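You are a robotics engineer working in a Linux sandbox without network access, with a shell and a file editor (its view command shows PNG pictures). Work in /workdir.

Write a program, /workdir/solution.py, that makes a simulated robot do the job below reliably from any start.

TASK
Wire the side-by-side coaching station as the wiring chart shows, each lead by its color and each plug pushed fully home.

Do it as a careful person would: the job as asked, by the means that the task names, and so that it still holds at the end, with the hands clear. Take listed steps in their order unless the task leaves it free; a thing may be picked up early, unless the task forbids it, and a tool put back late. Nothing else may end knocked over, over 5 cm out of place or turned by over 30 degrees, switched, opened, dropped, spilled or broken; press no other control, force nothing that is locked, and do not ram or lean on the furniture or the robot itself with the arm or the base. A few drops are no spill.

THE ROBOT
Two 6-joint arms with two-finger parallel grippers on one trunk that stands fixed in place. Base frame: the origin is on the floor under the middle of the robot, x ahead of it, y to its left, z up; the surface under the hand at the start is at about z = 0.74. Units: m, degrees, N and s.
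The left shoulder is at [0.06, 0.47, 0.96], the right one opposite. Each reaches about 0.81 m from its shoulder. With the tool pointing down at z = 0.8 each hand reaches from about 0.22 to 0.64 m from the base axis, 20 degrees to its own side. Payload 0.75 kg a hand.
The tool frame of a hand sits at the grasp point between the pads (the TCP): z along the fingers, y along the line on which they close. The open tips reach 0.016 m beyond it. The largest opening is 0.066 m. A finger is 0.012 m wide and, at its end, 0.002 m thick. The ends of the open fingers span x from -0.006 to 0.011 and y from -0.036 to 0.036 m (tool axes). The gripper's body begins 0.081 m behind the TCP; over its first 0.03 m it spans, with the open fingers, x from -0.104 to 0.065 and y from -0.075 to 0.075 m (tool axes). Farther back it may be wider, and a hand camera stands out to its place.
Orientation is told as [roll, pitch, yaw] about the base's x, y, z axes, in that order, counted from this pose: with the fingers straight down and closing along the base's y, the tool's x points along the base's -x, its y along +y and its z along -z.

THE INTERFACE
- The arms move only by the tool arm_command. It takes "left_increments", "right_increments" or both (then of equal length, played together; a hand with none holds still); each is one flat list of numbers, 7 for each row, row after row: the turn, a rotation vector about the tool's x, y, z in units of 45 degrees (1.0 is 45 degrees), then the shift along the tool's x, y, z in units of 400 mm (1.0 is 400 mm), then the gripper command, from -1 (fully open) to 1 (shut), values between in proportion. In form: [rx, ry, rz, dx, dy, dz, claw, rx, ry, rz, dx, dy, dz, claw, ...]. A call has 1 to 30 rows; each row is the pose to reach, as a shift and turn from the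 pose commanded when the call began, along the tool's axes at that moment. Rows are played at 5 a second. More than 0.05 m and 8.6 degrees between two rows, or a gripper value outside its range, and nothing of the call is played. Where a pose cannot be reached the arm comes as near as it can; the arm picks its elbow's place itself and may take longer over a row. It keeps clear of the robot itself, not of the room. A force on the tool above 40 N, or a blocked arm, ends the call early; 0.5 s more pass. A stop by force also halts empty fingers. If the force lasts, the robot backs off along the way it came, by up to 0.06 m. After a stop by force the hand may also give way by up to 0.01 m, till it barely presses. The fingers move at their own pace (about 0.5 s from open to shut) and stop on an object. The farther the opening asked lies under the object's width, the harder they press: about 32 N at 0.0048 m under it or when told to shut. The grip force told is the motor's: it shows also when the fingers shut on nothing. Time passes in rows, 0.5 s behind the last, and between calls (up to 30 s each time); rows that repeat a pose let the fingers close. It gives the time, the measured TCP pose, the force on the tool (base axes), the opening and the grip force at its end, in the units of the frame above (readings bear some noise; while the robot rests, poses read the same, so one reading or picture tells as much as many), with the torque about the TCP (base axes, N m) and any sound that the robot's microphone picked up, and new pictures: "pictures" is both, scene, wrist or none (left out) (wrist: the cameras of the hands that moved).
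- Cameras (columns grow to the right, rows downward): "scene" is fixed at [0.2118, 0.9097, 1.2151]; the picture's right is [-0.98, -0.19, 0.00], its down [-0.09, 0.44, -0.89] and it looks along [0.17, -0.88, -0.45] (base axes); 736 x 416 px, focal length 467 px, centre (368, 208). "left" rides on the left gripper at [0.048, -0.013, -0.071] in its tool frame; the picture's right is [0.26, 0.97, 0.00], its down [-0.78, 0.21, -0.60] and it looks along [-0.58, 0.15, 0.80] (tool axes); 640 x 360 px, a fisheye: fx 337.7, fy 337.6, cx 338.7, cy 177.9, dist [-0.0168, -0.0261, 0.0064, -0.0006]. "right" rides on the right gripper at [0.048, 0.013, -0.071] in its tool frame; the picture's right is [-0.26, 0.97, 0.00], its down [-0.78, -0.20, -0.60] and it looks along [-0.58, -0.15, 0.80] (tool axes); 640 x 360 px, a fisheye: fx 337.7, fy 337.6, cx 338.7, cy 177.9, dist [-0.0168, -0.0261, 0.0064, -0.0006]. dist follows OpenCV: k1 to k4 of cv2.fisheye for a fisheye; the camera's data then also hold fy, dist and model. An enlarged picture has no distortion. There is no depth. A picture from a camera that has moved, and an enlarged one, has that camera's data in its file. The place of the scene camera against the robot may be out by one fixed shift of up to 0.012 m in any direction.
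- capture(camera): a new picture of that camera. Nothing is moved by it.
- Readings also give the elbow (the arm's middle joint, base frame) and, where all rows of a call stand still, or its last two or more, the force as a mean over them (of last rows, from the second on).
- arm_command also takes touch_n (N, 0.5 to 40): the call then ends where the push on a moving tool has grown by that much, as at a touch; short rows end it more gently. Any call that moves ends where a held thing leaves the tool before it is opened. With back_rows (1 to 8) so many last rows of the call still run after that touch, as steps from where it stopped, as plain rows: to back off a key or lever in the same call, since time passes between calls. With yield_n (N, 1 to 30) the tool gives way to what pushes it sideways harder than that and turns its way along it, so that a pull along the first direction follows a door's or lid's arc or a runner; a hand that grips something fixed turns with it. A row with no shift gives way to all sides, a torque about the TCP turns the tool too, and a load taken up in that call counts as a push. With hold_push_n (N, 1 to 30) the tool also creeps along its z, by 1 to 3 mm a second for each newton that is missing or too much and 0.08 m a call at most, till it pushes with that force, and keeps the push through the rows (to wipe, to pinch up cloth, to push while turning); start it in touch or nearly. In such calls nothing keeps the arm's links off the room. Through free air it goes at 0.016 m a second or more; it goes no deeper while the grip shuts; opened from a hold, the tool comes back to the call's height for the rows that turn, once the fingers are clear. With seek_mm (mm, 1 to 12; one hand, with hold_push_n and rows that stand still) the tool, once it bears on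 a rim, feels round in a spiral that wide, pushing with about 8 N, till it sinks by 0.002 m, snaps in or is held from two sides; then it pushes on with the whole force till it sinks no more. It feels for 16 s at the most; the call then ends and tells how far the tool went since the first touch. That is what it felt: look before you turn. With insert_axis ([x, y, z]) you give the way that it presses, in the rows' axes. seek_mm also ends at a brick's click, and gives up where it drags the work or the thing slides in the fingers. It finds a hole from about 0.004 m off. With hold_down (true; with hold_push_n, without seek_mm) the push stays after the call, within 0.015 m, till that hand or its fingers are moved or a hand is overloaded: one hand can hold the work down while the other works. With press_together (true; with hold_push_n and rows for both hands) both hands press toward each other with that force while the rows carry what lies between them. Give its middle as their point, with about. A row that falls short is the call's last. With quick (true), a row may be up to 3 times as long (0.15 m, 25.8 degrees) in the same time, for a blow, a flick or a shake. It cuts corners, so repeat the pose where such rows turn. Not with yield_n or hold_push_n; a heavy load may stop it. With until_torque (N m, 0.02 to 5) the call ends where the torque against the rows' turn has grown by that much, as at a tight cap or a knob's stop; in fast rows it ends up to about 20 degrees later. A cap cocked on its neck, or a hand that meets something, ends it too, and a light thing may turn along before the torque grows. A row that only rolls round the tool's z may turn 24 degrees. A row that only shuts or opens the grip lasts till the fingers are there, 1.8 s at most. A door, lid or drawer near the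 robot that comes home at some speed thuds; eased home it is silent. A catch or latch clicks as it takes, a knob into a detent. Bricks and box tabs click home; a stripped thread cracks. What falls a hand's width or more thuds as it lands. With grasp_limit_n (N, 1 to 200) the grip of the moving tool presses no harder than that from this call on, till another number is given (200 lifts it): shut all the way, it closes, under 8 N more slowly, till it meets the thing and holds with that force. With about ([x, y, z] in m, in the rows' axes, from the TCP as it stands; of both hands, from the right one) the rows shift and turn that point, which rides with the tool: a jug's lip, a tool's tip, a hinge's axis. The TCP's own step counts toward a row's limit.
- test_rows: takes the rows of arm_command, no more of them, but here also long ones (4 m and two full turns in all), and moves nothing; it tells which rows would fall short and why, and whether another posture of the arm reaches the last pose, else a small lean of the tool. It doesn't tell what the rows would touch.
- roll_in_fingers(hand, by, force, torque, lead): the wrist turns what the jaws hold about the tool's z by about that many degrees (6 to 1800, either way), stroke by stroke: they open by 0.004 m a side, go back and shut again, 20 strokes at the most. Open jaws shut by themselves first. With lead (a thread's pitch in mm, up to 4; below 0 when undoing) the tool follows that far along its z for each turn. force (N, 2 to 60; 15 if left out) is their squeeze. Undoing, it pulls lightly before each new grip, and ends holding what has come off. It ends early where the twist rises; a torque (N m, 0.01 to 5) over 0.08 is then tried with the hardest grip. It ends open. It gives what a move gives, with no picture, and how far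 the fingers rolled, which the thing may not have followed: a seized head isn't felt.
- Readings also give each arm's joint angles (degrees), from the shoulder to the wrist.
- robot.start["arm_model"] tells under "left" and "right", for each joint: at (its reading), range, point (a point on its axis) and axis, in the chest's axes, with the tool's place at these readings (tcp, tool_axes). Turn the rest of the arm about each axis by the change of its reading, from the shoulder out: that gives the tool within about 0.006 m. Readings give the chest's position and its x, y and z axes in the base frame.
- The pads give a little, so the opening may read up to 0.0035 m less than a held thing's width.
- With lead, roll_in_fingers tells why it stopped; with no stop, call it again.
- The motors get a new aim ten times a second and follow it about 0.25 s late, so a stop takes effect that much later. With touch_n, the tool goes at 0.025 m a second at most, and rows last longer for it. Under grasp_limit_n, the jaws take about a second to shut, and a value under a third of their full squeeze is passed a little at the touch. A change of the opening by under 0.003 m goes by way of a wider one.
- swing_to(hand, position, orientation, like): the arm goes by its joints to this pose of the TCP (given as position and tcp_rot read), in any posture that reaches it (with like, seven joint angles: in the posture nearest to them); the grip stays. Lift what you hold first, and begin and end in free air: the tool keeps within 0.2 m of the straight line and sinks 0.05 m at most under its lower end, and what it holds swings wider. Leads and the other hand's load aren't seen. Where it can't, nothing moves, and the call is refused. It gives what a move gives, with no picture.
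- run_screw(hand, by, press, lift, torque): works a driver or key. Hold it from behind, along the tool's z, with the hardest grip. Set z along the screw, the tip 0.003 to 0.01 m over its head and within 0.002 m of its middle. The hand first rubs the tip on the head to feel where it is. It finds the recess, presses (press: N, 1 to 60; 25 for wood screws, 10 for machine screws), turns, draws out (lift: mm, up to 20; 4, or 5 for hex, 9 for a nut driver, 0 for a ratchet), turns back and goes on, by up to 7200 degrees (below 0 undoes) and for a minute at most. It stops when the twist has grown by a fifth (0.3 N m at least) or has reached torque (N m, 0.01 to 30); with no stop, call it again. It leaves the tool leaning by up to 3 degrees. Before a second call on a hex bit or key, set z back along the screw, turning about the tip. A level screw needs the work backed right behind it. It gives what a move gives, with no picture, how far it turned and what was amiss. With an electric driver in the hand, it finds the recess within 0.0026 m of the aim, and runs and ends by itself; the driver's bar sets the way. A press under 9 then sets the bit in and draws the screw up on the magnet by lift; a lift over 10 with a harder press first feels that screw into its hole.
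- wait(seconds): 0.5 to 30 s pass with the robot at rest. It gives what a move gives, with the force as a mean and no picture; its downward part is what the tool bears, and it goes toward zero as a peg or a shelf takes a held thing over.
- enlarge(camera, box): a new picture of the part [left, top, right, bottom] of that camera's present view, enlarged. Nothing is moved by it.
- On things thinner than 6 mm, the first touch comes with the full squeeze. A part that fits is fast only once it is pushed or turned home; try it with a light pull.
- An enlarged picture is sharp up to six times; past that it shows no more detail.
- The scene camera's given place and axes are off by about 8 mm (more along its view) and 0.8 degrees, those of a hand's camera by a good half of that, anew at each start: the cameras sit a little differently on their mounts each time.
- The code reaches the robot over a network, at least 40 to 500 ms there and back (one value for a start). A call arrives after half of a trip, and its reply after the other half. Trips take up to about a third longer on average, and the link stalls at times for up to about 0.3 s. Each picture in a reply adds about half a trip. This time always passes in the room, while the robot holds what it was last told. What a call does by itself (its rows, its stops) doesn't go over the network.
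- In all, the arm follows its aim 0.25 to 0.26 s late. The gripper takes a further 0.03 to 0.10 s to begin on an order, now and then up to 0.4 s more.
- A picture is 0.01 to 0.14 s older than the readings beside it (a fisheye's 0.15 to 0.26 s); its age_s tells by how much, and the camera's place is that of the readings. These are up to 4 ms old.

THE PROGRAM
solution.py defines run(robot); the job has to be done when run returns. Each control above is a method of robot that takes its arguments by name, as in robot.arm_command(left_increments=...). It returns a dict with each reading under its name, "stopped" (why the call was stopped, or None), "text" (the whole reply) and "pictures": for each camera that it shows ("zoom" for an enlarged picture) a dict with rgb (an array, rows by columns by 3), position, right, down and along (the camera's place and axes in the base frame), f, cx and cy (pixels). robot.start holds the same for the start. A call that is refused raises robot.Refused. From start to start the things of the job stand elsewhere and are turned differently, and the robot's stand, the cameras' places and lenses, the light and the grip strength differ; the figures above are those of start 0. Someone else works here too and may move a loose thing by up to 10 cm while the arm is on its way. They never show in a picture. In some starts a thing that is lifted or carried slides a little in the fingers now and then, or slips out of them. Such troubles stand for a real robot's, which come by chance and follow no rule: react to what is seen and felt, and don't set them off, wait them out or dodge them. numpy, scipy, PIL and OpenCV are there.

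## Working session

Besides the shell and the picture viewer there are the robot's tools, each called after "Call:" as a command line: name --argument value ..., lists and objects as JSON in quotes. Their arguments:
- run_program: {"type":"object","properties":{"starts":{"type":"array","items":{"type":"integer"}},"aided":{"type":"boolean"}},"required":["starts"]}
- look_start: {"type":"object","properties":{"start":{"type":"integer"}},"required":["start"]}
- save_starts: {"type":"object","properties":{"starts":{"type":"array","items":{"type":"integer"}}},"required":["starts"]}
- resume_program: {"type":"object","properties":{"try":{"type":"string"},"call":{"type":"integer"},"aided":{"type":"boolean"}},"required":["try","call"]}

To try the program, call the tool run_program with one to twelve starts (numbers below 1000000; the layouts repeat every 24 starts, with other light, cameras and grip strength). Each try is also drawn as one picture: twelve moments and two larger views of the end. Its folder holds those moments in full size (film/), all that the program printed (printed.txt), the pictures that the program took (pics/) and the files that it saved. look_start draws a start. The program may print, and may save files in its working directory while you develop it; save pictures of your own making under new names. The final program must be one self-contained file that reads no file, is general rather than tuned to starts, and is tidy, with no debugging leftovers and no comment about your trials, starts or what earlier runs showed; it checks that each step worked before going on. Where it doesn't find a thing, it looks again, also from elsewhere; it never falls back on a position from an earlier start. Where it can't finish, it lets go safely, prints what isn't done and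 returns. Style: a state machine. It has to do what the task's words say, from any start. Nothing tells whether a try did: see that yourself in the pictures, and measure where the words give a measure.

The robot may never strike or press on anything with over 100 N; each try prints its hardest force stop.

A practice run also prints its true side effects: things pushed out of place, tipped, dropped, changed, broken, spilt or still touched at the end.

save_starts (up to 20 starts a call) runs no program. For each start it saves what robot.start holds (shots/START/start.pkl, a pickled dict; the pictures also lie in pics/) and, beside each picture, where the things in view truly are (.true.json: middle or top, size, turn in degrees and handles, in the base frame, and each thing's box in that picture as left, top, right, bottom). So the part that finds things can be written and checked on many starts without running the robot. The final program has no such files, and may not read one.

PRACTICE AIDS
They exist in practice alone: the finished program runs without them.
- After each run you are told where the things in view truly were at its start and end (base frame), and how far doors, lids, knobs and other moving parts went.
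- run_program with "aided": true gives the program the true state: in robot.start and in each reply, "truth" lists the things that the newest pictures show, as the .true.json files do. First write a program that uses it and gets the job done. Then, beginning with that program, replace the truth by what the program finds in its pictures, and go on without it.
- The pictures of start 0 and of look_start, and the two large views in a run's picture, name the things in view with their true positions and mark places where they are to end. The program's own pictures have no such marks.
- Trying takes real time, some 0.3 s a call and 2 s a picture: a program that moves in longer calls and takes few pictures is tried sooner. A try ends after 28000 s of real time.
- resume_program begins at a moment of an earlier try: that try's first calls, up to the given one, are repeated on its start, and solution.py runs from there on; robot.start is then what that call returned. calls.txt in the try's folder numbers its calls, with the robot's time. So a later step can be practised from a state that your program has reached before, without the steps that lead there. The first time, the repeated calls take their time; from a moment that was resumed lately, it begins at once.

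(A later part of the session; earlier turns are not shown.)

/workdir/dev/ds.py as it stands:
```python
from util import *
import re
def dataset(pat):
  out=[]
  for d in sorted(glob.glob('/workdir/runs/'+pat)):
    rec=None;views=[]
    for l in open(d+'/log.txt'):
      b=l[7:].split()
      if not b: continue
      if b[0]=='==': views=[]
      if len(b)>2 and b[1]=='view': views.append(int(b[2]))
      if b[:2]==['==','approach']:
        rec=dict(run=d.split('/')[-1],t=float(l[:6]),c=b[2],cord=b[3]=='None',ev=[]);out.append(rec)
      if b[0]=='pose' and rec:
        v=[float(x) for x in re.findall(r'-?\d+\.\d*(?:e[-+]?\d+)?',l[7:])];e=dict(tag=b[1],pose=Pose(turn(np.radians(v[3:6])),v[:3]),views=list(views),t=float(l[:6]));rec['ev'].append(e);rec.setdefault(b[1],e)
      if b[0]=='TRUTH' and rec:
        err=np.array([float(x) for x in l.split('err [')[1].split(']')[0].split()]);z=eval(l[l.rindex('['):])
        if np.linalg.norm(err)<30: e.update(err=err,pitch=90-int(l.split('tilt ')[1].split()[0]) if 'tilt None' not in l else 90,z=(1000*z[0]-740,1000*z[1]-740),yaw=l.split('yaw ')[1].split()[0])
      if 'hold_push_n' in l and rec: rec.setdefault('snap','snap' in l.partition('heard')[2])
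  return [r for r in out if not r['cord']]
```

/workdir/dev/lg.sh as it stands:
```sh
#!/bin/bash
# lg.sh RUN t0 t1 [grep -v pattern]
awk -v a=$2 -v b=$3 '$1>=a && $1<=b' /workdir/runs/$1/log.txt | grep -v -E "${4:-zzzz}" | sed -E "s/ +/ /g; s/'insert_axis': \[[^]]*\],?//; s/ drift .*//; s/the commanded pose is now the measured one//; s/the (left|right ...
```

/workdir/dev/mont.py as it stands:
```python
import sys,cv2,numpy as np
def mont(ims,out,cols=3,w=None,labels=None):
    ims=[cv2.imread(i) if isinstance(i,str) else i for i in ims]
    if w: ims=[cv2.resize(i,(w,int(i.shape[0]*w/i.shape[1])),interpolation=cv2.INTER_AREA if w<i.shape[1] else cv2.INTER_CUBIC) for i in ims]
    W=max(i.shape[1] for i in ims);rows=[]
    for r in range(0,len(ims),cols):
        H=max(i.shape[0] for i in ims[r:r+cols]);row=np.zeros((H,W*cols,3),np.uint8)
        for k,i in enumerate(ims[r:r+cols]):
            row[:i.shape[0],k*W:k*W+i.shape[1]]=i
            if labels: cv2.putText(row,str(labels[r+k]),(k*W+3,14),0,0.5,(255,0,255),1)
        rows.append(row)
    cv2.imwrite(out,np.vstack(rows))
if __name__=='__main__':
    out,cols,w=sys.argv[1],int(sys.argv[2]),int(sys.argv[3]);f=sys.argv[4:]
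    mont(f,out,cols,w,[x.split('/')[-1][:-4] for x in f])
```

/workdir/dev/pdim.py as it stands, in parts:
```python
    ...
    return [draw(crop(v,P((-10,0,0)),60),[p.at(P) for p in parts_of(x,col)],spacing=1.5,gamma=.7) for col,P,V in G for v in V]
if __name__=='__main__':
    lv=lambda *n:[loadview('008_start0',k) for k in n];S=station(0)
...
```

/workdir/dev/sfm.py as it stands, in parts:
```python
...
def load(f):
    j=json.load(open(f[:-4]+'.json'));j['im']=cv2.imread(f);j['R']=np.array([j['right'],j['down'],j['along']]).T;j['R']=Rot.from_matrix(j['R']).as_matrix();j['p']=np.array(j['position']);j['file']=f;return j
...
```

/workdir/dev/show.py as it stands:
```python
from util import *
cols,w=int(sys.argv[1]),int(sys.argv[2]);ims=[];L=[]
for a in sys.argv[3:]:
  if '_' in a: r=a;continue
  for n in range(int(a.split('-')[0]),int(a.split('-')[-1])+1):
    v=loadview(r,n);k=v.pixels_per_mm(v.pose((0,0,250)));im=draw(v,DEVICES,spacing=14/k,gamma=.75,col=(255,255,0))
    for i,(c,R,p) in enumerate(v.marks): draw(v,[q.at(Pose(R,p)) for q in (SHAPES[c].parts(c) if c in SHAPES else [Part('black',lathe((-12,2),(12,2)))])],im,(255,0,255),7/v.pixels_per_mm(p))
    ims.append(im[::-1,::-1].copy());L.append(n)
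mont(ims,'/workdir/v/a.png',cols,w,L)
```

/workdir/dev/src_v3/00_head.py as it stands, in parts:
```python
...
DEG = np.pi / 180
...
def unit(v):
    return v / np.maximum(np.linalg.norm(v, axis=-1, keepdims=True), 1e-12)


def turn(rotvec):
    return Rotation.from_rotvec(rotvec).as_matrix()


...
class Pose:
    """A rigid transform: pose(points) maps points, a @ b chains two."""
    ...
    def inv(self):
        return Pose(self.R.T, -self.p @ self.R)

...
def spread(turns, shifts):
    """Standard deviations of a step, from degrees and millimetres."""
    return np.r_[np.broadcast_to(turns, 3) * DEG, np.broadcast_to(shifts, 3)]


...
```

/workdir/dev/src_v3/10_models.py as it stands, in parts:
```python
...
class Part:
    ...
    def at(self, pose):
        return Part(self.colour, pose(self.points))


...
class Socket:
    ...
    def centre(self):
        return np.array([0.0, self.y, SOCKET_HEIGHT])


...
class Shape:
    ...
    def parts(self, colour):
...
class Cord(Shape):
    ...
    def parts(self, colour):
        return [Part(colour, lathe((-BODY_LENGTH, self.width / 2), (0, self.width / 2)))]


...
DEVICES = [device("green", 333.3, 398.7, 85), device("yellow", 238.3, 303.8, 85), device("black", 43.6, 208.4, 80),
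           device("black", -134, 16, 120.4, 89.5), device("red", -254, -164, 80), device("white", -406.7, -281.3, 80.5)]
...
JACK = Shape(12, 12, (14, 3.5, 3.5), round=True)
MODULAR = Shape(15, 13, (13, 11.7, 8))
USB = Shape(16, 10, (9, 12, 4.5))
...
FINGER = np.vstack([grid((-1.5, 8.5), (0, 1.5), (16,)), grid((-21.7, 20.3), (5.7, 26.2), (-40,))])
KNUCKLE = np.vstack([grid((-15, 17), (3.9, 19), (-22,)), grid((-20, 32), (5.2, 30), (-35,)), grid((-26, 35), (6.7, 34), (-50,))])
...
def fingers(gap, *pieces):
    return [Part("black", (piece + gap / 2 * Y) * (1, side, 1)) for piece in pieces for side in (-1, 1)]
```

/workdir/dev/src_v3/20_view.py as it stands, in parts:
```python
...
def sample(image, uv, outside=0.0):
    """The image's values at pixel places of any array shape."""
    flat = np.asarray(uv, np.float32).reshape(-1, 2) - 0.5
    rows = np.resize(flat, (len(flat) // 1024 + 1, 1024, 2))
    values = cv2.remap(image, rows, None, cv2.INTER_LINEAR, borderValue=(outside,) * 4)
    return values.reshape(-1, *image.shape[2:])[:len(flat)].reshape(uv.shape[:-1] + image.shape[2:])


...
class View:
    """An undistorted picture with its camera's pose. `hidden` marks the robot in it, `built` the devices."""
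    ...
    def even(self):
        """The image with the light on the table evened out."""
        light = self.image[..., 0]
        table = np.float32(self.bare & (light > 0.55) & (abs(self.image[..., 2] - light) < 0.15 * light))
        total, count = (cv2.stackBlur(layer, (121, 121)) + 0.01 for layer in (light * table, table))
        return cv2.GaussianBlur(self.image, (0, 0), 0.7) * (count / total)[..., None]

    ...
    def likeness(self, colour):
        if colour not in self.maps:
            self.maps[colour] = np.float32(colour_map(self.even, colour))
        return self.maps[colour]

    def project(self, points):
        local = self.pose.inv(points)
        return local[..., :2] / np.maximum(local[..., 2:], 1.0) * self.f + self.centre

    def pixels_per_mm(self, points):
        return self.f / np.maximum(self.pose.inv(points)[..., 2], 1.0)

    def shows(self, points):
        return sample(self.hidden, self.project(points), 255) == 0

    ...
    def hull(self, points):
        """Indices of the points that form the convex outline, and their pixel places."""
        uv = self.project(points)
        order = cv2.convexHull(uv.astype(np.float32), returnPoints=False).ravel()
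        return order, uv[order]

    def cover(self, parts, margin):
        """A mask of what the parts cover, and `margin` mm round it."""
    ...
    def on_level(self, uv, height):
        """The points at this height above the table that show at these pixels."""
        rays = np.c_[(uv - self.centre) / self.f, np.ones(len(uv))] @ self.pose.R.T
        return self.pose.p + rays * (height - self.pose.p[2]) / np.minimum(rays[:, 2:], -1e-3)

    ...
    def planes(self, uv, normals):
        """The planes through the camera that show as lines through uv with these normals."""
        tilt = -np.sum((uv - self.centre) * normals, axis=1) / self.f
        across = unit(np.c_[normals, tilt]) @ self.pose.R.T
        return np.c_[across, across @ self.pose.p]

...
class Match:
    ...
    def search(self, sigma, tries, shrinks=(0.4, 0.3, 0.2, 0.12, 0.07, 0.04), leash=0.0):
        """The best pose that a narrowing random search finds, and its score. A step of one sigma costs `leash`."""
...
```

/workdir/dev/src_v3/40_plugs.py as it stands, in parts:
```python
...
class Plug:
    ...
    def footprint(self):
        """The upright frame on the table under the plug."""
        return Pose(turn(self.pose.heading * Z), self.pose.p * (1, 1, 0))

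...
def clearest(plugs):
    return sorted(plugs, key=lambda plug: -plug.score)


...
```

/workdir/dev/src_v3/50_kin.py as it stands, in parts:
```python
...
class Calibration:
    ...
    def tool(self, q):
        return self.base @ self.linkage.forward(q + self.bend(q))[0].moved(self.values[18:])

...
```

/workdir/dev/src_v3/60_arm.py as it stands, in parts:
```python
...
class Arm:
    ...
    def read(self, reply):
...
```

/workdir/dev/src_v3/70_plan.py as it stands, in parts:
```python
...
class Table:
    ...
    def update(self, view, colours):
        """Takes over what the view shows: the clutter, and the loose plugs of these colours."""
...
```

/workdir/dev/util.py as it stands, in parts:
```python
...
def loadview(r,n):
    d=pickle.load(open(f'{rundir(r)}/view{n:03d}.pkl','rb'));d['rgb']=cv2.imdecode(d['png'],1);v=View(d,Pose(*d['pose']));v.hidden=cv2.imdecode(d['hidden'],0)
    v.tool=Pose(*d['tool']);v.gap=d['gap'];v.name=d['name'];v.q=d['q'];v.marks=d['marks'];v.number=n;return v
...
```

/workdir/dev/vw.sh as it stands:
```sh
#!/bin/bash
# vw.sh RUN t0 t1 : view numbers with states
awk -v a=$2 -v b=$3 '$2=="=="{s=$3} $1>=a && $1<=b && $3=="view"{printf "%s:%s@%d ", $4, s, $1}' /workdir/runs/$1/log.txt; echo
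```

```bash
cd /workdir/dev; cat > mk.py <<'E'
# cache crops of hover / lifted / align views with truth
from ds import *
out=[]
for r in dataset(sys.argv[1]):
  if r['run'].endswith('26') and 'hover' in r and loadview(r['run'],r['hover']['views'][-1]).name=='left': continue
  for tag in ('hover','lifted','align'):
    if tag not in r or 'pitch' not in r[tag]: continue
    e=r[tag];n=e['views'][-1] if tag=='hover' else e['views'][0]
    out.append(dict(run=r['run'],n=n,tag=tag,c=r['c'],pose=(e['pose'].R,e['pose'].p),pitch=e['pitch'],z=e['z'],err=e['err'],snap=r.get('snap'),views=e['views'],
      g=r.get('gripped') and dict(r['gripped'],pose=(r['gripped']['pose'].R,r['gripped']['pose'].p)),h=dict(r['hover'],pose=(r['hover']['pose'].R,r['hover']['pose'].p))))
pickle.dump(out,open(sys.argv[2],'wb'));print(len(out),Counter((o['tag'],o['c']) for o in out))
E
python mk.py '014*' d14.pkl
cat > nm.py <<'E'
from util import *
OPT=dict(occl=1,crease=0.5,tone=1,scale=3.0,wc=1.0,we=1.0,norm=1.0,tip=1.0)
def closeup(v,p,scale,size=100):
    n=int(size*scale);u=v.project(p);k=scale/v.pixels_per_mm(p);A=np.array([[k,0,n/2-k*u[0]+k/2-.5],[0,k,n/2-k*u[1]+k/2-.5]])
    def w(im): return cv2.warpAffine(cv2.GaussianBlur(im,(0,0),max(0.4/k-.2,0.1)),A,(n,n))
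    c=View(dict(rgb=w(v.rgb),f=v.f*k,cx=n/2+k*(v.centre[0]-u[0]),cy=n/2+k*(v.centre[1]-u[1])),v.pose)
    c.hidden=cv2.warpAffine(v.hidden,A,(n,n),flags=cv2.INTER_NEAREST,borderValue=255);c.image=w(v.image);c.even=w(v.even)
    return c
def creases(shape):
    """points, tangents, normals a, b of the body's edges"""
    P=[]
    if shape.round:
        a=np.linspace(0,2*np.pi,18,endpoint=False);n=np.c_[0*a,np.cos(a),np.sin(a)]
        for x,s in((-25.7,-1),(-.2,1)): P+=[(x*X+5.8*k,np.cross(X,k),k,s*X) for k in n]
    else:
        h=np.array([13,shape.width/2,shape.height/2])-.5
        for i in range(3):
            j,k=(i+1)%3,(i+2)%3;E=np.eye(3)
            for a,b in product((-1,1),(-1,1)):
                P+=[(-13*X+t*E[i]+a*h[j]*E[j]+b*h[k]*E[k],E[i],a*E[j],b*E[k]) for t in np.arange(-h[i]+1.5,h[i]-1,2)]
    return np.array(P)
CR={s:creases(s) for s in (JACK,MODULAR,USB)}
def outline(self, parts, spacing):
        hulls = [self.hull(part.points) for part in parts]
        sides = [unit(np.roll(uv, -1, axis=0) - uv)[:, ::-1] * (1, -1) for _, uv in hulls]
        dist=[np.linalg.norm(part.points.mean(axis=0)-self.pose.p) for part in parts]
        for i, (part, (order, _)) in enumerate(zip(parts, hulls)):
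            corners = part.points[np.r_[order, order[0]]]
            scale = self.pixels_per_mm(corners.mean(axis=0))
            run = np.r_[0, np.cumsum(np.linalg.norm(np.diff(self.project(corners), axis=0), axis=1))]
            marks = np.arange(0.5 * spacing * scale, run[-1], spacing * scale)
            points = np.stack([np.interp(marks, run, corners[:, k]) for k in range(3)], axis=1)
            normals = sides[i][np.searchsorted(run, marks) - 1]
            keep = self.shows(points)
            for j, (_, uv) in enumerate(hulls):
                if j != i and (not OPT['occl'] or parts[j].colour==part.colour or dist[j]<dist[i]):
                    beyond = self.project(points) @ sides[j].T - np.sum(uv * sides[j], axis=1)
                    keep &= beyond.max(axis=1) > 0.3 * scale
            if keep.any():
                yield part.colour, points[keep], normals[keep]
def tone(view,c):
    if ('t',c) not in view.maps:
        t=view.likeness(c)
        if OPT['tone'] and c=='white': t=OPT.get('wl',.4)*t+OPT.get('wk',1.5)*np.log(view.even[...,2]+.05)
        if OPT['tone'] and c=='black': t=OPT.get('bl',.4)*t-OPT.get('bk',.9)*np.log(view.even[...,0]+.05)
        view.maps['t',c]=np.float32(t)
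    return view.maps['t',c]
def soft(view):
    if 's' not in view.maps:
        shade = cv2.GaussianBlur(np.log(view.image + 0.15), (0, 0), 1.5)
        dx, dy = cv2.Sobel(shade, -1, 1, 0) / 8, cv2.Sobel(shade, -1, 0, 1) / 8
        d = np.dstack([np.sum(dx * dx - dy * dy, axis=2), np.sum(2 * dx * dy, axis=2)]);s=np.linalg.norm(d,axis=2)**.5
        view.maps['s']=cv2.GaussianBlur(unit(d)*(s**2/(s**2+OPT.get('sk',.02)**2))[...,None]*(view.hidden==0)[...,None],(0,0),1)
    return view.maps['s']
class M2(Match):
    def __init__(self,view,plug,pose,depths=(.8,2),spacing=2):
        self.view,self.pose,self.colours=view,pose,[];parts=[p.at(plug.pose) for p in plug.parts]
        points, normals,w = [np.zeros((0, 3))], [np.zeros((0, 2))],[np.zeros(0)]
        for colour, rim, across in outline(view,parts, spacing):
            points.append(rim);normals.append(across);w.append(np.full(len(rim),OPT['tip'] if colour=='metal' else 1))
            if colour != "metal":
                out = view.planes(view.project(rim), across)[:, :3]
                inner, outer = (pose.inv(np.vstack([rim + side * d * out for d in depths])) for side in (-1, 1))
                self.colours.append((tone(view,colour), inner, outer))
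        u, v = np.vstack(normals).T;self.w=np.concatenate(w)
        self.rim, self.doubled, self.layers = pose.inv(np.vstack(points)), np.c_[u * u - v * v, 2 * u * v], len(depths)
        blur = int(np.clip(0.6 * depths[0] * view.pixels_per_mm(pose.p), 1, 8))
        if blur not in view.maps:
            view.maps[blur] = cv2.GaussianBlur(view.edges * (view.hidden == 0)[..., None], (0, 0), blur) * (blur + 0.5)
        self.edges = view.maps[blur]
        C=CR[plug.shape];to=unit(plug.pose.inv(view.pose.p)-C[:,0]);C=C[(np.sum(to*C[:,2],1)>.2)&(np.sum(to*C[:,3],1)>.2)]
        p=plug.pose(C[:,0]);near=parts[1] if to[0,0]<0 else parts[2]
        k=view.shows(p)&(sample(view.cover([near],.5),view.project(p))==0) if len(p) else np.zeros(0,bool);C,p=C[k],p[k]
        u,v=unit(view.project(plug.pose(C[:,0]+C[:,1]))-view.project(p)).T
        self.cr,self.cd=pose.inv(p),-np.c_[u*u-v*v,2*u*v]
    def scores(self, steps):
        turns = np.swapaxes(turn(steps[:, :3]), 1, 2)
        def pixels(points): return self.view.project(self.pose(points @ turns + steps[:, None, 3:]))
        if len(self.rim)==0: return np.zeros(len(steps))
        total = OPT['we']*np.minimum(np.sum(sample(self.edges, pixels(self.rim)) * self.doubled, axis=2), 1)@self.w
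        for likeness, *pair in self.colours:
            inner, outer = map(pixels, pair)
            seen = sample(self.view.hidden, inner, 255) | sample(self.view.hidden, outer, 255) == 0
            total += OPT['wc']*np.sum(np.clip(sample(likeness, inner) - sample(likeness, outer),OPT.get('lo',-1),OPT.get('hi',1)) * seen, axis=1) / self.layers
        n=2*len(self.rim)
        if OPT['crease'] and len(self.cr):
            total+=OPT['crease']*np.sum(sample(soft(self.view),pixels(self.cr))*self.cd,axis=(1,2));n+=OPT['crease']*len(self.cr)
        return total/(OPT['norm']*n+(1-OPT['norm'])*100)
def fit(view,plug,sigma,tries,shr,frame=None,depths=(.8,2)):
    frame=frame or Pose(plug.footprint.R,plug.middle)
    pose,s=M2(view,plug,frame,depths).search(sigma,tries,shr)
    return replace(plug,pose=pose@frame.inv@plug.pose,score=s)
E
cat > h2.py <<'E'
from nm import *
from multiprocessing import Pool
D=[d for d in pickle.load(open('d14.pkl','rb')) if d['tag']=='hover' and d['c'] in('white','black')]
def one(a):
    d,opts=a;v=loadview(d['run'],d['n']);v.built=v.cover(DEVICES,2);p0=Plug(d['c'],Pose(*d['pose']));res=[];base=dict(OPT)
    corners=np.vstack([part.points for part in p0.parts])+13*X
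    for o in opts:
      OPT.clear();OPT.update(base,**o);c=closeup(v,p0.middle,OPT['scale']);G=[]
      for pitch,roll in product((0,14,28,-14,-28),(0,45,90,135)):
        R=p0.footprint.R@turn(pitch*DEG*Y)@turn(roll*DEG*X);m=c.on_level(c.project([p0.middle]),-min(corners@R[2]))[0]
        G.append(fit(c,replace(p0,pose=Pose(R,m+13*R[:,0])),spread((0,0,4),(2.5,1.2,0)),100,(.5,.25)))
      B=[]
      for g in clearest(G)[:4]:
        for k in (1,.4): g=fit(c,g,k*spread((10,4,2),(1.5,.6,1.5)),200,(.5,.3))
        B.append(g)
      b=clearest(B)[0];z=(b.pose(corners-13*X))[:,2]
      res.append((b.pitch/DEG-d['pitch'],np.ptp(z)-np.ptp(d['z']),z.min()-d['z'][0],b.score,b.score-G[0].score))
    OPT.clear();OPT.update(base)
    return res
if __name__=='__main__':
  cv2.setNumThreads(1);opts=[eval('dict('+a+')') for a in sys.argv[1:]];t=time.time()
  R=np.array(Pool(2).map(one,[(d,opts) for d in D]))
  for i,o in enumerate(opts):
    for c in('white','black'):
      k=np.array([d['c']==c for d in D]);r=R[k,i];bad=[f"{d['run'][-2:]},{d['n']}:{x[0]:.0f}" for d,x in zip(np.array(D)[k],r) if abs(x[0])>9]
      print(o,c,'pitch med %.1f mad %.1f ext %.1f z %.1f/%.1f sc %.2f'%(np.median(r[:,0]),np.mean(np.minimum(abs(r[:,0]),15)),np.mean(abs(r[:,1])),np.median(r[:,2]),np.mean(abs(r[:,2])),r[:,3].mean()),*bad)
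  print(time.time()-t)
E
OMP_NUM_THREADS=1 python h2.py "occl=0,crease=0,tone=0" "crease=0,tone=0" "crease=0" "crease=1" "crease=1,norm=0.5"
```

```text
423 Counter({('hover', 'white'): 45, ('lifted', 'white'): 37, ('hover', 'black'): 33, ('hover', 'red'): 32, ('lifted', 'red'): 30, ('hover', 'yellow'): 26, ('align', 'white'): 26, ('lifted', 'yellow'): 25, ('align', 'yellow'): 25, ('hover', 'green'): 25, ('align', 'red'): 24, ('lifted', 'black'): 24, ('align', 'black'): 22, ('lifted', 'green'): 22, ('align', 'green'): 22, ('lifted', 'blue'): 2, ('align', 'blue'): 2, ('hover', 'blue'): 1})
{'occl': 0, 'crease': 0, 'tone': 0} white pitch med 3.4 mad 7.0 ext 5.8 z -1.1/1.7 sc 0.63 25,79:26 26,113:25 26,120:24 28,84:26 28,116:59 29,69:18 29,81:15 29,93:43 30,81:23 30,93:25 31,94:28 31,107:22 33,46:15 35,53:12 35,60:19 37,74:11 44,88:26
{'occl': 0, 'crease': 0, 'tone': 0} black pitch med 2.7 mad 6.3 ext 5.2 z 0.2/2.2 sc 0.65 25,65:24 25,112:34 25,118:9 30,58:9 30,78:14 33,60:36 35,67:24 37,39:10 37,43:14 38,49:9 44,42:24 44,52:12
{'crease': 0, 'tone': 0} white pitch med 3.3 mad 6.1 ext 5.2 z -0.6/1.7 sc 0.65 25,79:28 26,113:27 26,120:24 28,84:34 28,116:68 29,81:15 29,93:43 30,81:23 30,93:26 31,94:20 33,46:13 37,74:10 44,88:25
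{'crease': 0, 'tone': 0} black pitch med 2.5 mad 5.6 ext 5.3 z 1.8/2.2 sc 0.67 25,53:33 25,65:20 28,47:-11 30,78:35 33,60:30 37,39:10 41,55:10 44,52:22
{'crease': 0} white pitch med 2.4 mad 4.6 ext 4.1 z -0.8/1.3 sc 0.74 28,116:26 29,81:17 29,93:42 30,81:24 31,94:21 33,46:14 35,64:12 37,74:11 44,88:26
{'crease': 0} black pitch med 1.8 mad 4.6 ext 3.7 z 0.5/1.7 sc 0.69 25,53:32 25,65:20 28,47:-10 37,39:11 41,51:14 44,52:9
{'crease': 1} white pitch med 1.7 mad 2.8 ext 2.7 z -0.9/1.5 sc 0.72 28,116:47 30,81:23 44,88:24
{'crease': 1} black pitch med 1.4 mad 3.1 ext 3.2 z 0.2/1.9 sc 0.69 25,65:21 38,49:35
{'crease': 1, 'norm': 0.5} white pitch med 1.4 mad 1.9 ext 2.1 z -0.9/1.5 sc 0.79
{'crease': 1, 'norm': 0.5} black pitch med 0.5 mad 1.0 ext 1.5 z -0.2/1.1 sc 0.75
48.77144002914429
```

```bash
cd /workdir/dev; sed -i "s/^OPT=.*/OPT=dict(occl=1,crease=1,tone=1,scale=3.0,wc=1.0,we=1.0,norm=0.5,tip=1.0)/" nm.py; OMP_NUM_THREADS=1 python h2.py "norm=0" "norm=.25" "crease=0" "crease=0,norm=0" "tone=0" "scale=4.5" "we=2" "hi=.5,lo=-.5" "hi=.5,lo=0" "tip=1.5" "wl=0,bl=0"
```

```text
{'norm': 0} white pitch med 1.0 mad 2.1 ext 2.3 z -0.5/1.4 sc 0.89 29,93:-25
{'norm': 0} black pitch med 0.4 mad 1.8 ext 1.8 z -0.2/1.3 sc 0.85 28,47:-21 30,71:-16
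{'norm': 0.25} white pitch med 1.3 mad 1.7 ext 2.1 z -0.9/1.4 sc 0.84
{'norm': 0.25} black pitch med 0.4 mad 1.4 ext 1.7 z -0.2/1.2 sc 0.80 28,47:-21
{'crease': 0} white pitch med 2.1 mad 3.0 ext 2.7 z -0.9/1.4 sc 0.77 30,81:23 33,46:9
{'crease': 0} black pitch med 0.4 mad 3.5 ext 2.5 z 0.1/1.2 sc 0.72 25,53:-10 25,61:-18 26,54:-18 28,47:-10 35,67:-12 38,49:-12
{'crease': 0, 'norm': 0} white pitch med 1.6 mad 2.8 ext 2.5 z -0.7/1.4 sc 0.83 29,93:-25
{'crease': 0, 'norm': 0} black pitch med -0.1 mad 5.8 ext 3.7 z -0.3/1.3 sc 0.79 25,47:-10 25,53:-13 25,61:-18 26,54:-18 28,47:-18 30,78:-30 31,51:-17 35,67:-16 35,71:-12 37,43:-15 38,49:-12
{'tone': 0} white pitch med 1.7 mad 2.0 ext 2.2 z -0.7/1.5 sc 0.69
{'tone': 0} black pitch med 0.7 mad 1.0 ext 1.5 z -0.3/1.1 sc 0.73
{'scale': 4.5} white pitch med 1.1 mad 1.8 ext 2.0 z -0.8/1.6 sc 0.82
{'scale': 4.5} black pitch med 0.7 mad 1.2 ext 1.6 z -0.1/1.3 sc 0.79
{'we': 2} white pitch med 1.6 mad 2.0 ext 2.0 z -0.3/1.3 sc 1.19
{'we': 2} black pitch med 0.5 mad 1.1 ext 1.6 z -0.1/1.1 sc 1.12
{'hi': 0.5, 'lo': -0.5} white pitch med 1.1 mad 1.9 ext 2.4 z -0.7/1.4 sc 0.62 28,116:10 30,81:23
{'hi': 0.5, 'lo': -0.5} black pitch med 0.6 mad 1.2 ext 1.5 z -0.6/1.2 sc 0.61
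{'hi': 0.5, 'lo': 0} white pitch med 1.1 mad 1.9 ext 2.0 z -0.8/1.4 sc 0.63 30,81:22
{'hi': 0.5, 'lo': 0} black pitch med 0.6 mad 1.5 ext 1.7 z -0.6/1.3 sc 0.61
{'tip': 1.5} white pitch med 1.3 mad 2.0 ext 2.1 z -0.6/1.3 sc 0.82 30,81:23
{'tip': 1.5} black pitch med 0.8 mad 1.8 ext 2.0 z -0.3/1.3 sc 0.78 28,47:-21
{'wl': 0, 'bl': 0} white pitch med 1.4 mad 1.9 ext 2.1 z -0.8/1.4 sc 0.77
{'wl': 0, 'bl': 0} black pitch med 0.2 mad 1.1 ext 1.5 z -0.4/1.3 sc 0.68
111.80670213699341
```

```bash
cd /workdir/dev; cat > h3.py <<'E'
from nm import *
from multiprocessing import Pool
D=[d for d in pickle.load(open('d14.pkl','rb')) if d['tag']!='hover' and 'err' in d['g']]
def one(a):
    d,opts=a;v=loadview(d['run'],d['n']);p0=Plug(d['c'],Pose(*d['pose']));res=[];base=dict(OPT)
    for o in opts:
      OPT.clear();OPT.update(base,**o);c=closeup(v,p0.middle,OPT['scale']);G=[]
      for pitch,dz in product((0,14,28,-14,-28,-45),(0,-4,4)):
        m=p0.middle+dz*unit((p0.pose.inv(v.pose.p)+13*X)*(1,0,1))@p0.pose.R.T;R=p0.pose.R@turn(pitch*DEG*Y)
        G.append(fit(c,replace(p0,pose=Pose(R,m+13*R[:,0])),spread((0,0,1),(2.5,.4,2)),120,(.5,.25),Pose(R,m)))
      B=[]
      for g in clearest(G)[:3]:
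        for k in (1,.4): g=fit(c,g,k*spread((0,4,1),(1.5,.3,1.5)),200,(.5,.3),Pose(g.pose.R,g.middle))
        B.append(g)
      b=clearest(B)[0];L=p0.shape.tip[0];mid=(L-36)/2*X
      true=p0.pose(mid)+d['err']
      res.append((b.pitch/DEG-d['pitch'],*((b.pose(mid)-p0.pose(mid))@p0.pose.R)[[0,2]],b.pose(mid)[2]-true[2],b.score))
    OPT.clear();OPT.update(base)
    return res
if __name__=='__main__':
  cv2.setNumThreads(1);opts=[eval('dict('+a+')') for a in sys.argv[1:]];t=time.time()
  R=np.array(Pool(2).map(one,[(d,opts) for d in D]))
  for i,o in enumerate(opts):
   for tag in ('lifted','align'):
    for c in('white','black','red green yellow blue'):
      k=np.array([d['c'] in c and d['tag']==tag for d in D]);r=R[k,i];bad=[f"{d['run'][-2:]},{d['n']}:{x[0]:.0f}" for d,x in zip(np.array(D)[k],r) if abs(x[0])>9]
      print(o,tag,c[:5],len(r),'pitch med %.1f mad %.1f dx %.1f dz %.1f ztrue %.1f/%.1f sc %.2f'%(np.median(r[:,0]),np.mean(np.minimum(abs(r[:,0]),15)),np.median(abs(r[:,1])),np.median(abs(r[:,2])),np.median(r[:,3]),np.median(abs(r[:,3]-np.median(r[:,3]))),r[:,4].mean()),*bad)
  print(time.time()-t)
E
OMP_NUM_THREADS=1 python h3.py "" "scale=4.5"
```

```text
{} lifted white 37 pitch med 3.1 mad 7.6 dx 2.1 dz 0.9 ztrue -0.5/2.0 sc 0.30 25,80:17 26,114:24 26,121:29 28,78:51 28,85:26 28,95:-10 29,82:14 30,82:11 30,94:25 31,69:35 31,95:24 31,98:13 35,54:23 37,75:26 37,82:11 38,84:13 41,69:28 44,85:14 44,89:25
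{} lifted black 24 pitch med 0.3 mad 1.2 dx 0.7 dz 0.6 ztrue -1.4/1.0 sc 0.53
{} lifted red g 79 pitch med -1.1 mad 1.7 dx 0.8 dz 0.7 ztrue -1.7/1.0 sc 0.46 44,19:-10
{} align white 26 pitch med 1.0 mad 2.3 dx 0.8 dz 0.9 ztrue -0.6/1.2 sc 0.48 28,86:22
{} align black 22 pitch med -1.5 mad 3.3 dx 1.1 dz 1.3 ztrue -2.5/1.0 sc 0.50 25,67:-21 30,73:-11 41,53:17
{} align red g 73 pitch med -1.3 mad 2.3 dx 0.8 dz 0.7 ztrue -1.1/1.2 sc 0.43 41,46:-10 44,83:-10
{'scale': 4.5} lifted white 37 pitch med 1.4 mad 6.3 dx 2.4 dz 0.8 ztrue -1.2/1.4 sc 0.32 26,114:25 26,121:26 28,78:49 28,85:25 29,82:22 30,94:25 31,95:23 31,98:12 35,54:23 37,75:24 37,82:10 41,69:29 44,85:12 44,89:24
{'scale': 4.5} lifted black 24 pitch med 0.1 mad 1.2 dx 0.5 dz 0.5 ztrue -1.5/0.7 sc 0.54
{'scale': 4.5} lifted red g 79 pitch med -0.9 mad 1.7 dx 0.9 dz 0.7 ztrue -1.3/0.9 sc 0.47 25,40:-14
{'scale': 4.5} align white 26 pitch med 1.4 mad 2.4 dx 1.3 dz 1.2 ztrue -0.2/1.5 sc 0.50 28,86:20
{'scale': 4.5} align black 22 pitch med -1.8 mad 3.2 dx 1.0 dz 1.1 ztrue -2.2/1.2 sc 0.52 25,67:-28 30,73:-10 41,53:17
{'scale': 4.5} align red g 73 pitch med -0.6 mad 1.9 dx 0.7 dz 0.5 ztrue -0.7/1.2 sc 0.45 25,24:-11 44,24:-10 44,34:-13
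63.98928189277649
```

```bash
cd /workdir/dev; python - <<'E'
s=open('h3.py').read()
s=s.replace("OPT.update(base,**o);c=","OPT.update(base,**o);v.hidden=v.cover([p.at(v.tool) for p in fingers(v.gap,FINGER,KNUCKLE) if OPT.get('both') or p.points[:,1].mean()*(v.tool.inv(v.pose.p))[1]>0],OPT.get('mg',.7));c=")
open('h3.py','w').write(s)
E
OMP_NUM_THREADS=1 python h3.py "scale=4.5" "scale=4.5,lo=0" "scale=4.5,lo=0,hi=.5" "scale=6,lo=0,hi=.5" | cut -c1-200
```

```text
{'scale': 4.5} lifted white 37 pitch med 1.1 mad 4.5 dx 1.1 dz 0.7 ztrue -1.0/1.1 sc 0.42 25,80:16 26,114:24 28,78:22 28,85:22 28,95:-12 29,82:22 30,94:23 35,54:17 44,89:26
{'scale': 4.5} lifted black 24 pitch med 0.7 mad 1.3 dx 0.6 dz 0.6 ztrue -1.2/1.0 sc 0.55
{'scale': 4.5} lifted red g 79 pitch med -0.6 mad 1.3 dx 0.8 dz 0.6 ztrue -1.2/0.9 sc 0.55
{'scale': 4.5} align white 26 pitch med 1.5 mad 2.5 dx 0.7 dz 1.1 ztrue -0.4/0.9 sc 0.61 28,86:21
{'scale': 4.5} align black 22 pitch med -2.4 mad 3.7 dx 1.3 dz 1.4 ztrue -2.7/1.2 sc 0.51 25,67:-26 30,73:-12 41,53:17
{'scale': 4.5} align red g 73 pitch med -0.3 mad 1.6 dx 0.7 dz 0.7 ztrue -0.9/1.2 sc 0.54 44,20:-10
{'scale': 4.5, 'lo': 0} lifted white 37 pitch med 0.6 mad 1.4 dx 1.4 dz 1.3 ztrue -1.1/0.5 sc 0.50 28,95:-10
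{'scale': 4.5, 'lo': 0} lifted black 24 pitch med -0.0 mad 1.3 dx 0.9 dz 0.6 ztrue -1.6/0.7 sc 0.58 25,66:11
{'scale': 4.5, 'lo': 0} lifted red g 79 pitch med -0.5 mad 1.2 dx 0.8 dz 0.6 ztrue -1.3/0.9 sc 0.55
{'scale': 4.5, 'lo': 0} align white 26 pitch med 1.1 mad 2.3 dx 1.4 dz 1.2 ztrue -0.8/1.1 sc 0.62 28,96:-12
{'scale': 4.5, 'lo': 0} align black 22 pitch med -2.4 mad 3.3 dx 1.3 dz 1.5 ztrue -2.4/1.4 sc 0.54 25,67:-28 41,53:16
{'scale': 4.5, 'lo': 0} align red g 73 pitch med -0.4 mad 1.6 dx 0.7 dz 0.7 ztrue -0.9/1.2 sc 0.54 44,20:-10
{'scale': 4.5, 'lo': 0, 'hi': 0.5} lifted white 37 pitch med 0.7 mad 1.1 dx 0.9 dz 0.9 ztrue -0.8/1.1 sc 0.43
{'scale': 4.5, 'lo': 0, 'hi': 0.5} lifted black 24 pitch med 0.3 mad 1.1 dx 0.6 dz 0.4 ztrue -1.4/1.0 sc 0.47
{'scale': 4.5, 'lo': 0, 'hi': 0.5} lifted red g 79 pitch med -0.5 mad 1.1 dx 0.6 dz 0.4 ztrue -1.3/1.0 sc 0.43
{'scale': 4.5, 'lo': 0, 'hi': 0.5} align white 26 pitch med 0.9 mad 2.0 dx 1.1 dz 1.0 ztrue -1.0/1.0 sc 0.51
{'scale': 4.5, 'lo': 0, 'hi': 0.5} align black 22 pitch med -2.7 mad 3.5 dx 1.9 dz 1.9 ztrue -2.7/1.2 sc 0.46 25,67:-21 41,53:13
{'scale': 4.5, 'lo': 0, 'hi': 0.5} align red g 73 pitch med -0.7 mad 1.7 dx 1.0 dz 0.8 ztrue -1.1/1.1 sc 0.43
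{'scale': 6, 'lo': 0, 'hi': 0.5} lifted white 37 pitch med 0.5 mad 1.1 dx 1.1 dz 1.0 ztrue -0.8/0.7 sc 0.43
{'scale': 6, 'lo': 0, 'hi': 0.5} lifted black 24 pitch med 0.4 mad 1.1 dx 0.6 dz 0.5 ztrue -1.4/1.1 sc 0.48
{'scale': 6, 'lo': 0, 'hi': 0.5} lifted red g 79 pitch med -0.4 mad 0.9 dx 0.6 dz 0.5 ztrue -1.2/0.8 sc 0.44
{'scale': 6, 'lo': 0, 'hi': 0.5} align white 26 pitch med 1.1 mad 1.7 dx 1.0 dz 0.8 ztrue -0.4/0.8 sc 0.51
{'scale': 6, 'lo': 0, 'hi': 0.5} align black 22 pitch med -1.3 mad 2.8 dx 1.2 dz 1.3 ztrue -2.1/1.6 sc 0.46 25,67:-25 41,53:14
{'scale': 6, 'lo': 0, 'hi': 0.5} align red g 73 pitch med -0.5 mad 1.5 dx 0.8 dz 0.6 ztrue -0.8/1.1 sc 0.43
138.75556230545044/workdir/dev/lib.py:267: RuntimeWarning: invalid value encountered in log
  r, g, b = np.moveaxis(np.log(image + 0.05), -1, 0)
/workdir/dev/nm.py:44: RuntimeWarning: invalid value encountered in log
  if OPT['tone'] and c=='white': t=OPT.get('wl',.4)*t+OPT.get('wk',1.5)*np.log(view.even[...,2]+.05)
```

```bash
cd /workdir/dev; F="located|plug |learn|view|fits|order"; ./lg.sh 014_start44 507 515 "$F" | cut -c1-150;  ./lg.sh 014_start38 595 603 "$F"| cut -c1-150; ./lg.sh 014_start41 610 621 "$F"| cut -c1-150; ./lg.sh 014_start31 683 706 "$F"| cut -c1-220; ./vw.sh 014_start31 667 730
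```

```text
 509.9 #257 l [-246.9 343.7 69.7] F [-0.4 -0.3 1.4] gap 44.0   [ 0.14 0.23 0.03 0.52 -0.32 -0.13] [1.56 1.51 1.71]
 509.9 pose hover [-245.59 370.19 5.92] [ 0.06 -0.07 85.01]
 509.9 TRUTH hover [0.283, 0.348, 0.746] err [ 0.85 -3.25 0.9 ] yaw -5.0 tilt 90 [0.74, 0.752]
 509.9 hindrance 0.0 -15.5 pitch -0.09 covered False
 509.9 == take green trainee amplifier LINE 0
 511.8 #259 l [-246. 353.8 42.6] F [ 0.3 -0.5 1.3] gap 25.0   [ 0.11 -0.03 0.23 0.01 -0.3 0. ] [0.99 0.14 0.6 ]
 513.1 #260 l [-247.2 354.1 22.7] F [0.7 0.8 2.1] gap 25.0   [ 0.09 -0.16 0.13 -0.19 -0.22 -0.15] [-0.19 0.48 -0.33]
 513.9 #261 l [-246.7 354.1 18.9] F [-0.8 0.5 9.9] gap 19.3   [-0.15 0.08 -0. 0.43 -0.29 -0.5 ] [0.35 0.46 0.88]
 514.8 #262 l [-247.4 353.8 18.8] F [1.8 0.7 0. ] gap 17.7 stopped in row 1 (left hand): the force on the tool passed its limit at 40 N (the readings 
 514.8 pose gripped [-245.82 370.46 5.98] [ 0.35 -0.61 84.82]
 514.8 TRUTH gripped [0.282, 0.348, 0.746] err [ 0.12 -3.52 0.94] yaw -4.0 tilt 90 [0.74, 0.752]
 514.8 aloft 0.88 17.7
 514.8 !! something else is between the fingers
 514.8 == let_go green trainee amplifier LINE 1.0

 597.4 #282 l [-138.6 484.3 68.3] F [0.5 0.6 2.1] gap 43.9   [-0.13 -0.01 -0.03 0.56 0.08 -0.66] [0.77 0.05 0.26]
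 597.4 pose hover [-131.9 511.79 6.07] [ 0.11 -0.1 75.93]
 597.4 TRUTH hover [0.395, 0.49, 0.746] err [-4.87 1.31 0.24] yaw -14.0 tilt 90 [0.739, 0.753]
 597.4 hindrance 0.0 -15.5 pitch -0.14 covered False
 597.4 == take green trainee amplifier LINE 0.9
 599.5 #284 l [-136.1 495.4 41.8] F [ 0.5 -0.3 1.9] gap 25.0   [-0.09 -0.01 -0.1 0.23 0.11 -0.54] [-0.17 -0.27 -0.25]
 600.6 #285 l [-136.4 496.6 23.5] F [-2.7 -0.4 0.8] gap 25.0   [ 0.2 0.09 0.03 -0.42 -0.15 1.08] [-0.45 0.9 0.46]
 601.5 #286 l [-134.5 495.9 19. ] F [-0.4 0.3 2.5] gap 19.0   [0.14 0.17 0.02 0.14 0.24 0.12] [1.48 0.26 0.95]
 602.4 #287 l [-134.3 496. 18.9] F [ 0.2 -0.3 0.3] gap 22.7 stopped in row 1 (left hand): the force on the tool passed its limit at 40 N (the readings
 602.4 pose gripped [-130.1 512.13 5.98] [-0.23 -0.43 75.82]
 602.4 TRUTH gripped [0.396, 0.489, 0.746] err [-5.65 -0.03 0.34] yaw -14.0 tilt 90 [0.739, 0.753]
 602.4 aloft 0.95 22.7
 602.4 !! something else is between the fingers
 602.4 == let_go green trainee amplifier LINE 1.9

 613.5 #315 l [-209. 241.5 142.5] F [ 3.7 -2.4 -1. ] gap 43.9 
 615.4 #316 l [-219.4 251.7 71. ] F [-0.2 -0.5 1.4] gap 43.9   [-0.07 1.01 -0.85 -0.62 0.59 0.08] [-2.5 -1.31 2.96]
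 615.4 pose hover [-232.23 277.55 5.85] [ -0.01 0.02 125.91]
 615.4 TRUTH hover [0.354, 0.307, 0.746] err [-4.63 6.81 0.86] yaw 36.0 tilt 90 [0.74, 0.752]
 615.4 hindrance 0.5 -15.5 pitch 0.01 covered False
 615.4 == take green splitter TRAINEE 0
 617.3 #318 l [-222.5 262.6 43.8] F [ 0.7 -1.7 2.1] gap 24.8   [-0.21 0.28 -0. -0.01 -0.04 -0.2 ] [-0. -1.52 1.76]
 618.5 #319 l [-220.9 266. 29.2] F [-2.9 3.4 24.5] gap 24.8   [ 0.33 0.9 -0.06 0.08 -0.67 0.49] [1.58 1.88 6.2 ]
 619.4 #320 l [-218. 267. 29.1] F [-3.8 9.2 23.6] gap 18.4   [ 0.35 1.6 -0.05 0.81 -0.94 0.3 ] [ 4.5 2.88 11.05]
 620.6 #321 l [-216.5 266.7 28.8] F [-2.9 5.9 31.3] gap 3.2 
 620.6 pose gripped [-225.71 280.17 5.41] [ -1.21 -0.59 125.81]
 620.6 TRUTH gripped [0.359, 0.311, 0.746] err [-6.22 8.3 1.17] yaw 36.0 tilt 91 [0.738, 0.753]
 620.6 aloft 11.05 3.2
 620.6 !! the fingers shut on nothing
 620.6 == let_go green splitter TRAINEE 1.0

 684.8 #350 r [ -50.5 -231.4 46.3] F [1.4 0.8 1. ] gap 15.0   [-0.09 0.4 -0.33 -0.37 -0.45 0.19] [-2. -1.44 1.5 ]
 684.8 in hand 0.31 [-0. -0.88 -0.13 -0.23 -0.16 0.25]
 684.8 pose align [ -32.79 -231.81 29.75] [-0.3 -0.61 -0.29]
 684.8 TRUTH align [0.483, -0.143, 0.77] err [6.45 4.63 1.23] yaw -90.0 tilt 90 [0.764, 0.775]
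 686.2 #352 r [ -36.8 -229.2 43.2] F [-2.4 -3.2 0.4] gap 15.0   [ 0.1 -0.42 0.48 -0.38 -0.06 0.86] [ 1.16 0.5 -1.83]
 687.1 #353 r [ -32.3 -229.4 46.4] F [-1.1 -0.8 0.2] gap 15.0   [ 0.13 0.04 0.34 -0.66 -0.19 0.7 ] [1.16 0.36 1.41]
 687.9 #354 r [ -29. -230.2 42.5] F [-2.7 -3.1 1.1] gap 15.0   [ 0.09 -0.28 0.01 -0.07 0.24 0.39] [ 0. -0.41 -2.52]
 688.9 #355 r [ -37.6 -228.8 44.8] F [ 3.6 3.1 -3. ] gap 15.0   [ 0.04 -0.03 -0.01 -0.03 0.38 -0.12] [ 0.33 0.9 -0.16]
 689.9 #356 r [ -35.3 -230.1 41.4] F [-2.8 -2.8 1.7] gap 15.0   [-0.17 -0.24 -0.45 0.88 0.4 -1.29] [-1.85 -0.38 -3.58]
 690.7 #357 r [ -30.1 -229.3 44.1] F [-3.2 -3.2 1.2] gap 15.0   [-0.18 -0.01 -0.29 0.66 0.24 -0.82] [-1.15 0.47 -0.93]
 690.7 pose before [ -12.6 -229.52 27.33] [ 0.03 -0.2 0.02]
 690.7 TRUTH before [0.503, -0.141, 0.767] err [6.24 4.64 0.54] yaw -90.0 tilt 90 [0.762, 0.773]
 695.7 #358 r [ -15.3 -229.3 44.6] F [-2. 0.5 6.5] gap 15.0 {'hold_push_n': 19, 'seek_mm': 1.5, } went: [0.0096, -0.0011, 0.0003] | heard: snap | stopped in row 6 (right hand): it sank and bears again, or is held from tw
 695.7 pose pushed [ 0.52 -229.92 26.76] [-1.07 3.97 -0.45]
 695.7 TRUTH pushed [0.517, -0.141, 0.768] err [7.09 5.09 1.13] yaw -90.0 tilt 90 [0.763, 0.773]
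 696.9 #359 r [ -15.5 -228.4 44.2] F [2.2 1.9 0.5] gap 24.8 
 698.5 #360 r [ -28.8 -230.6 90.7] F [ 3.9 3.7 -1.9] gap 24.8 
 698.5 == check white hub VOICE 0.9
 703.1 #361 r [ -26.8 -332.8 156.4] F [ 2. 1. -1.5] gap 66.0   [ 0.07 0.19 -0.4 -0.47 0.14 0.59] [-1.53 0.25 -0.19]
 703.1 seat 0.49 [ 0.25 -0.17 -0.08] hub VOICE
 703.1 seat 0.0 [-0.32 -0.22 -0.09] hub USB
 703.1 == choose white hub VOICE 0.9
 703.1 == inspect white hub VOICE 0.9
 703.1 == check white hub USB 0.9
 705.3 #363 r [ -26.7 -293.3 152. ] F [-5.1 -2.8 -0.1] gap 66.0   [-0.18 -0.23 -0.48 0.34 0.41 -0.29] [-1.35 -0.28 -4.62]
 705.3 seat -0.0 [-9.6 -0.13 -0.05] hub USB
 705.3 == choose white hub USB 1.9
 705.3 == search white hub USB 1.9
81:approach@673 82:lift@681 83:align@684 84:check@703 85:check@705 86:search@708 87:search@711 88:search@715 89:search@722 90:search@728 
```

```bash
cd /workdir/dev; n() { ./vw.sh $1 $2 $3 | sed -E 's/:[a-z_]+@[0-9]+//g'; }; python show.py 5 320 014_start31 $(n 014_start31 582 610) 014_start38 $(n 014_start38 532 555) 014_start44 $(n 014_start44 516 538) 014_start29 $(n 014_start29 675 698) 014_start41 $(n 014_start41 621 646)
```

```text
(no output)
```

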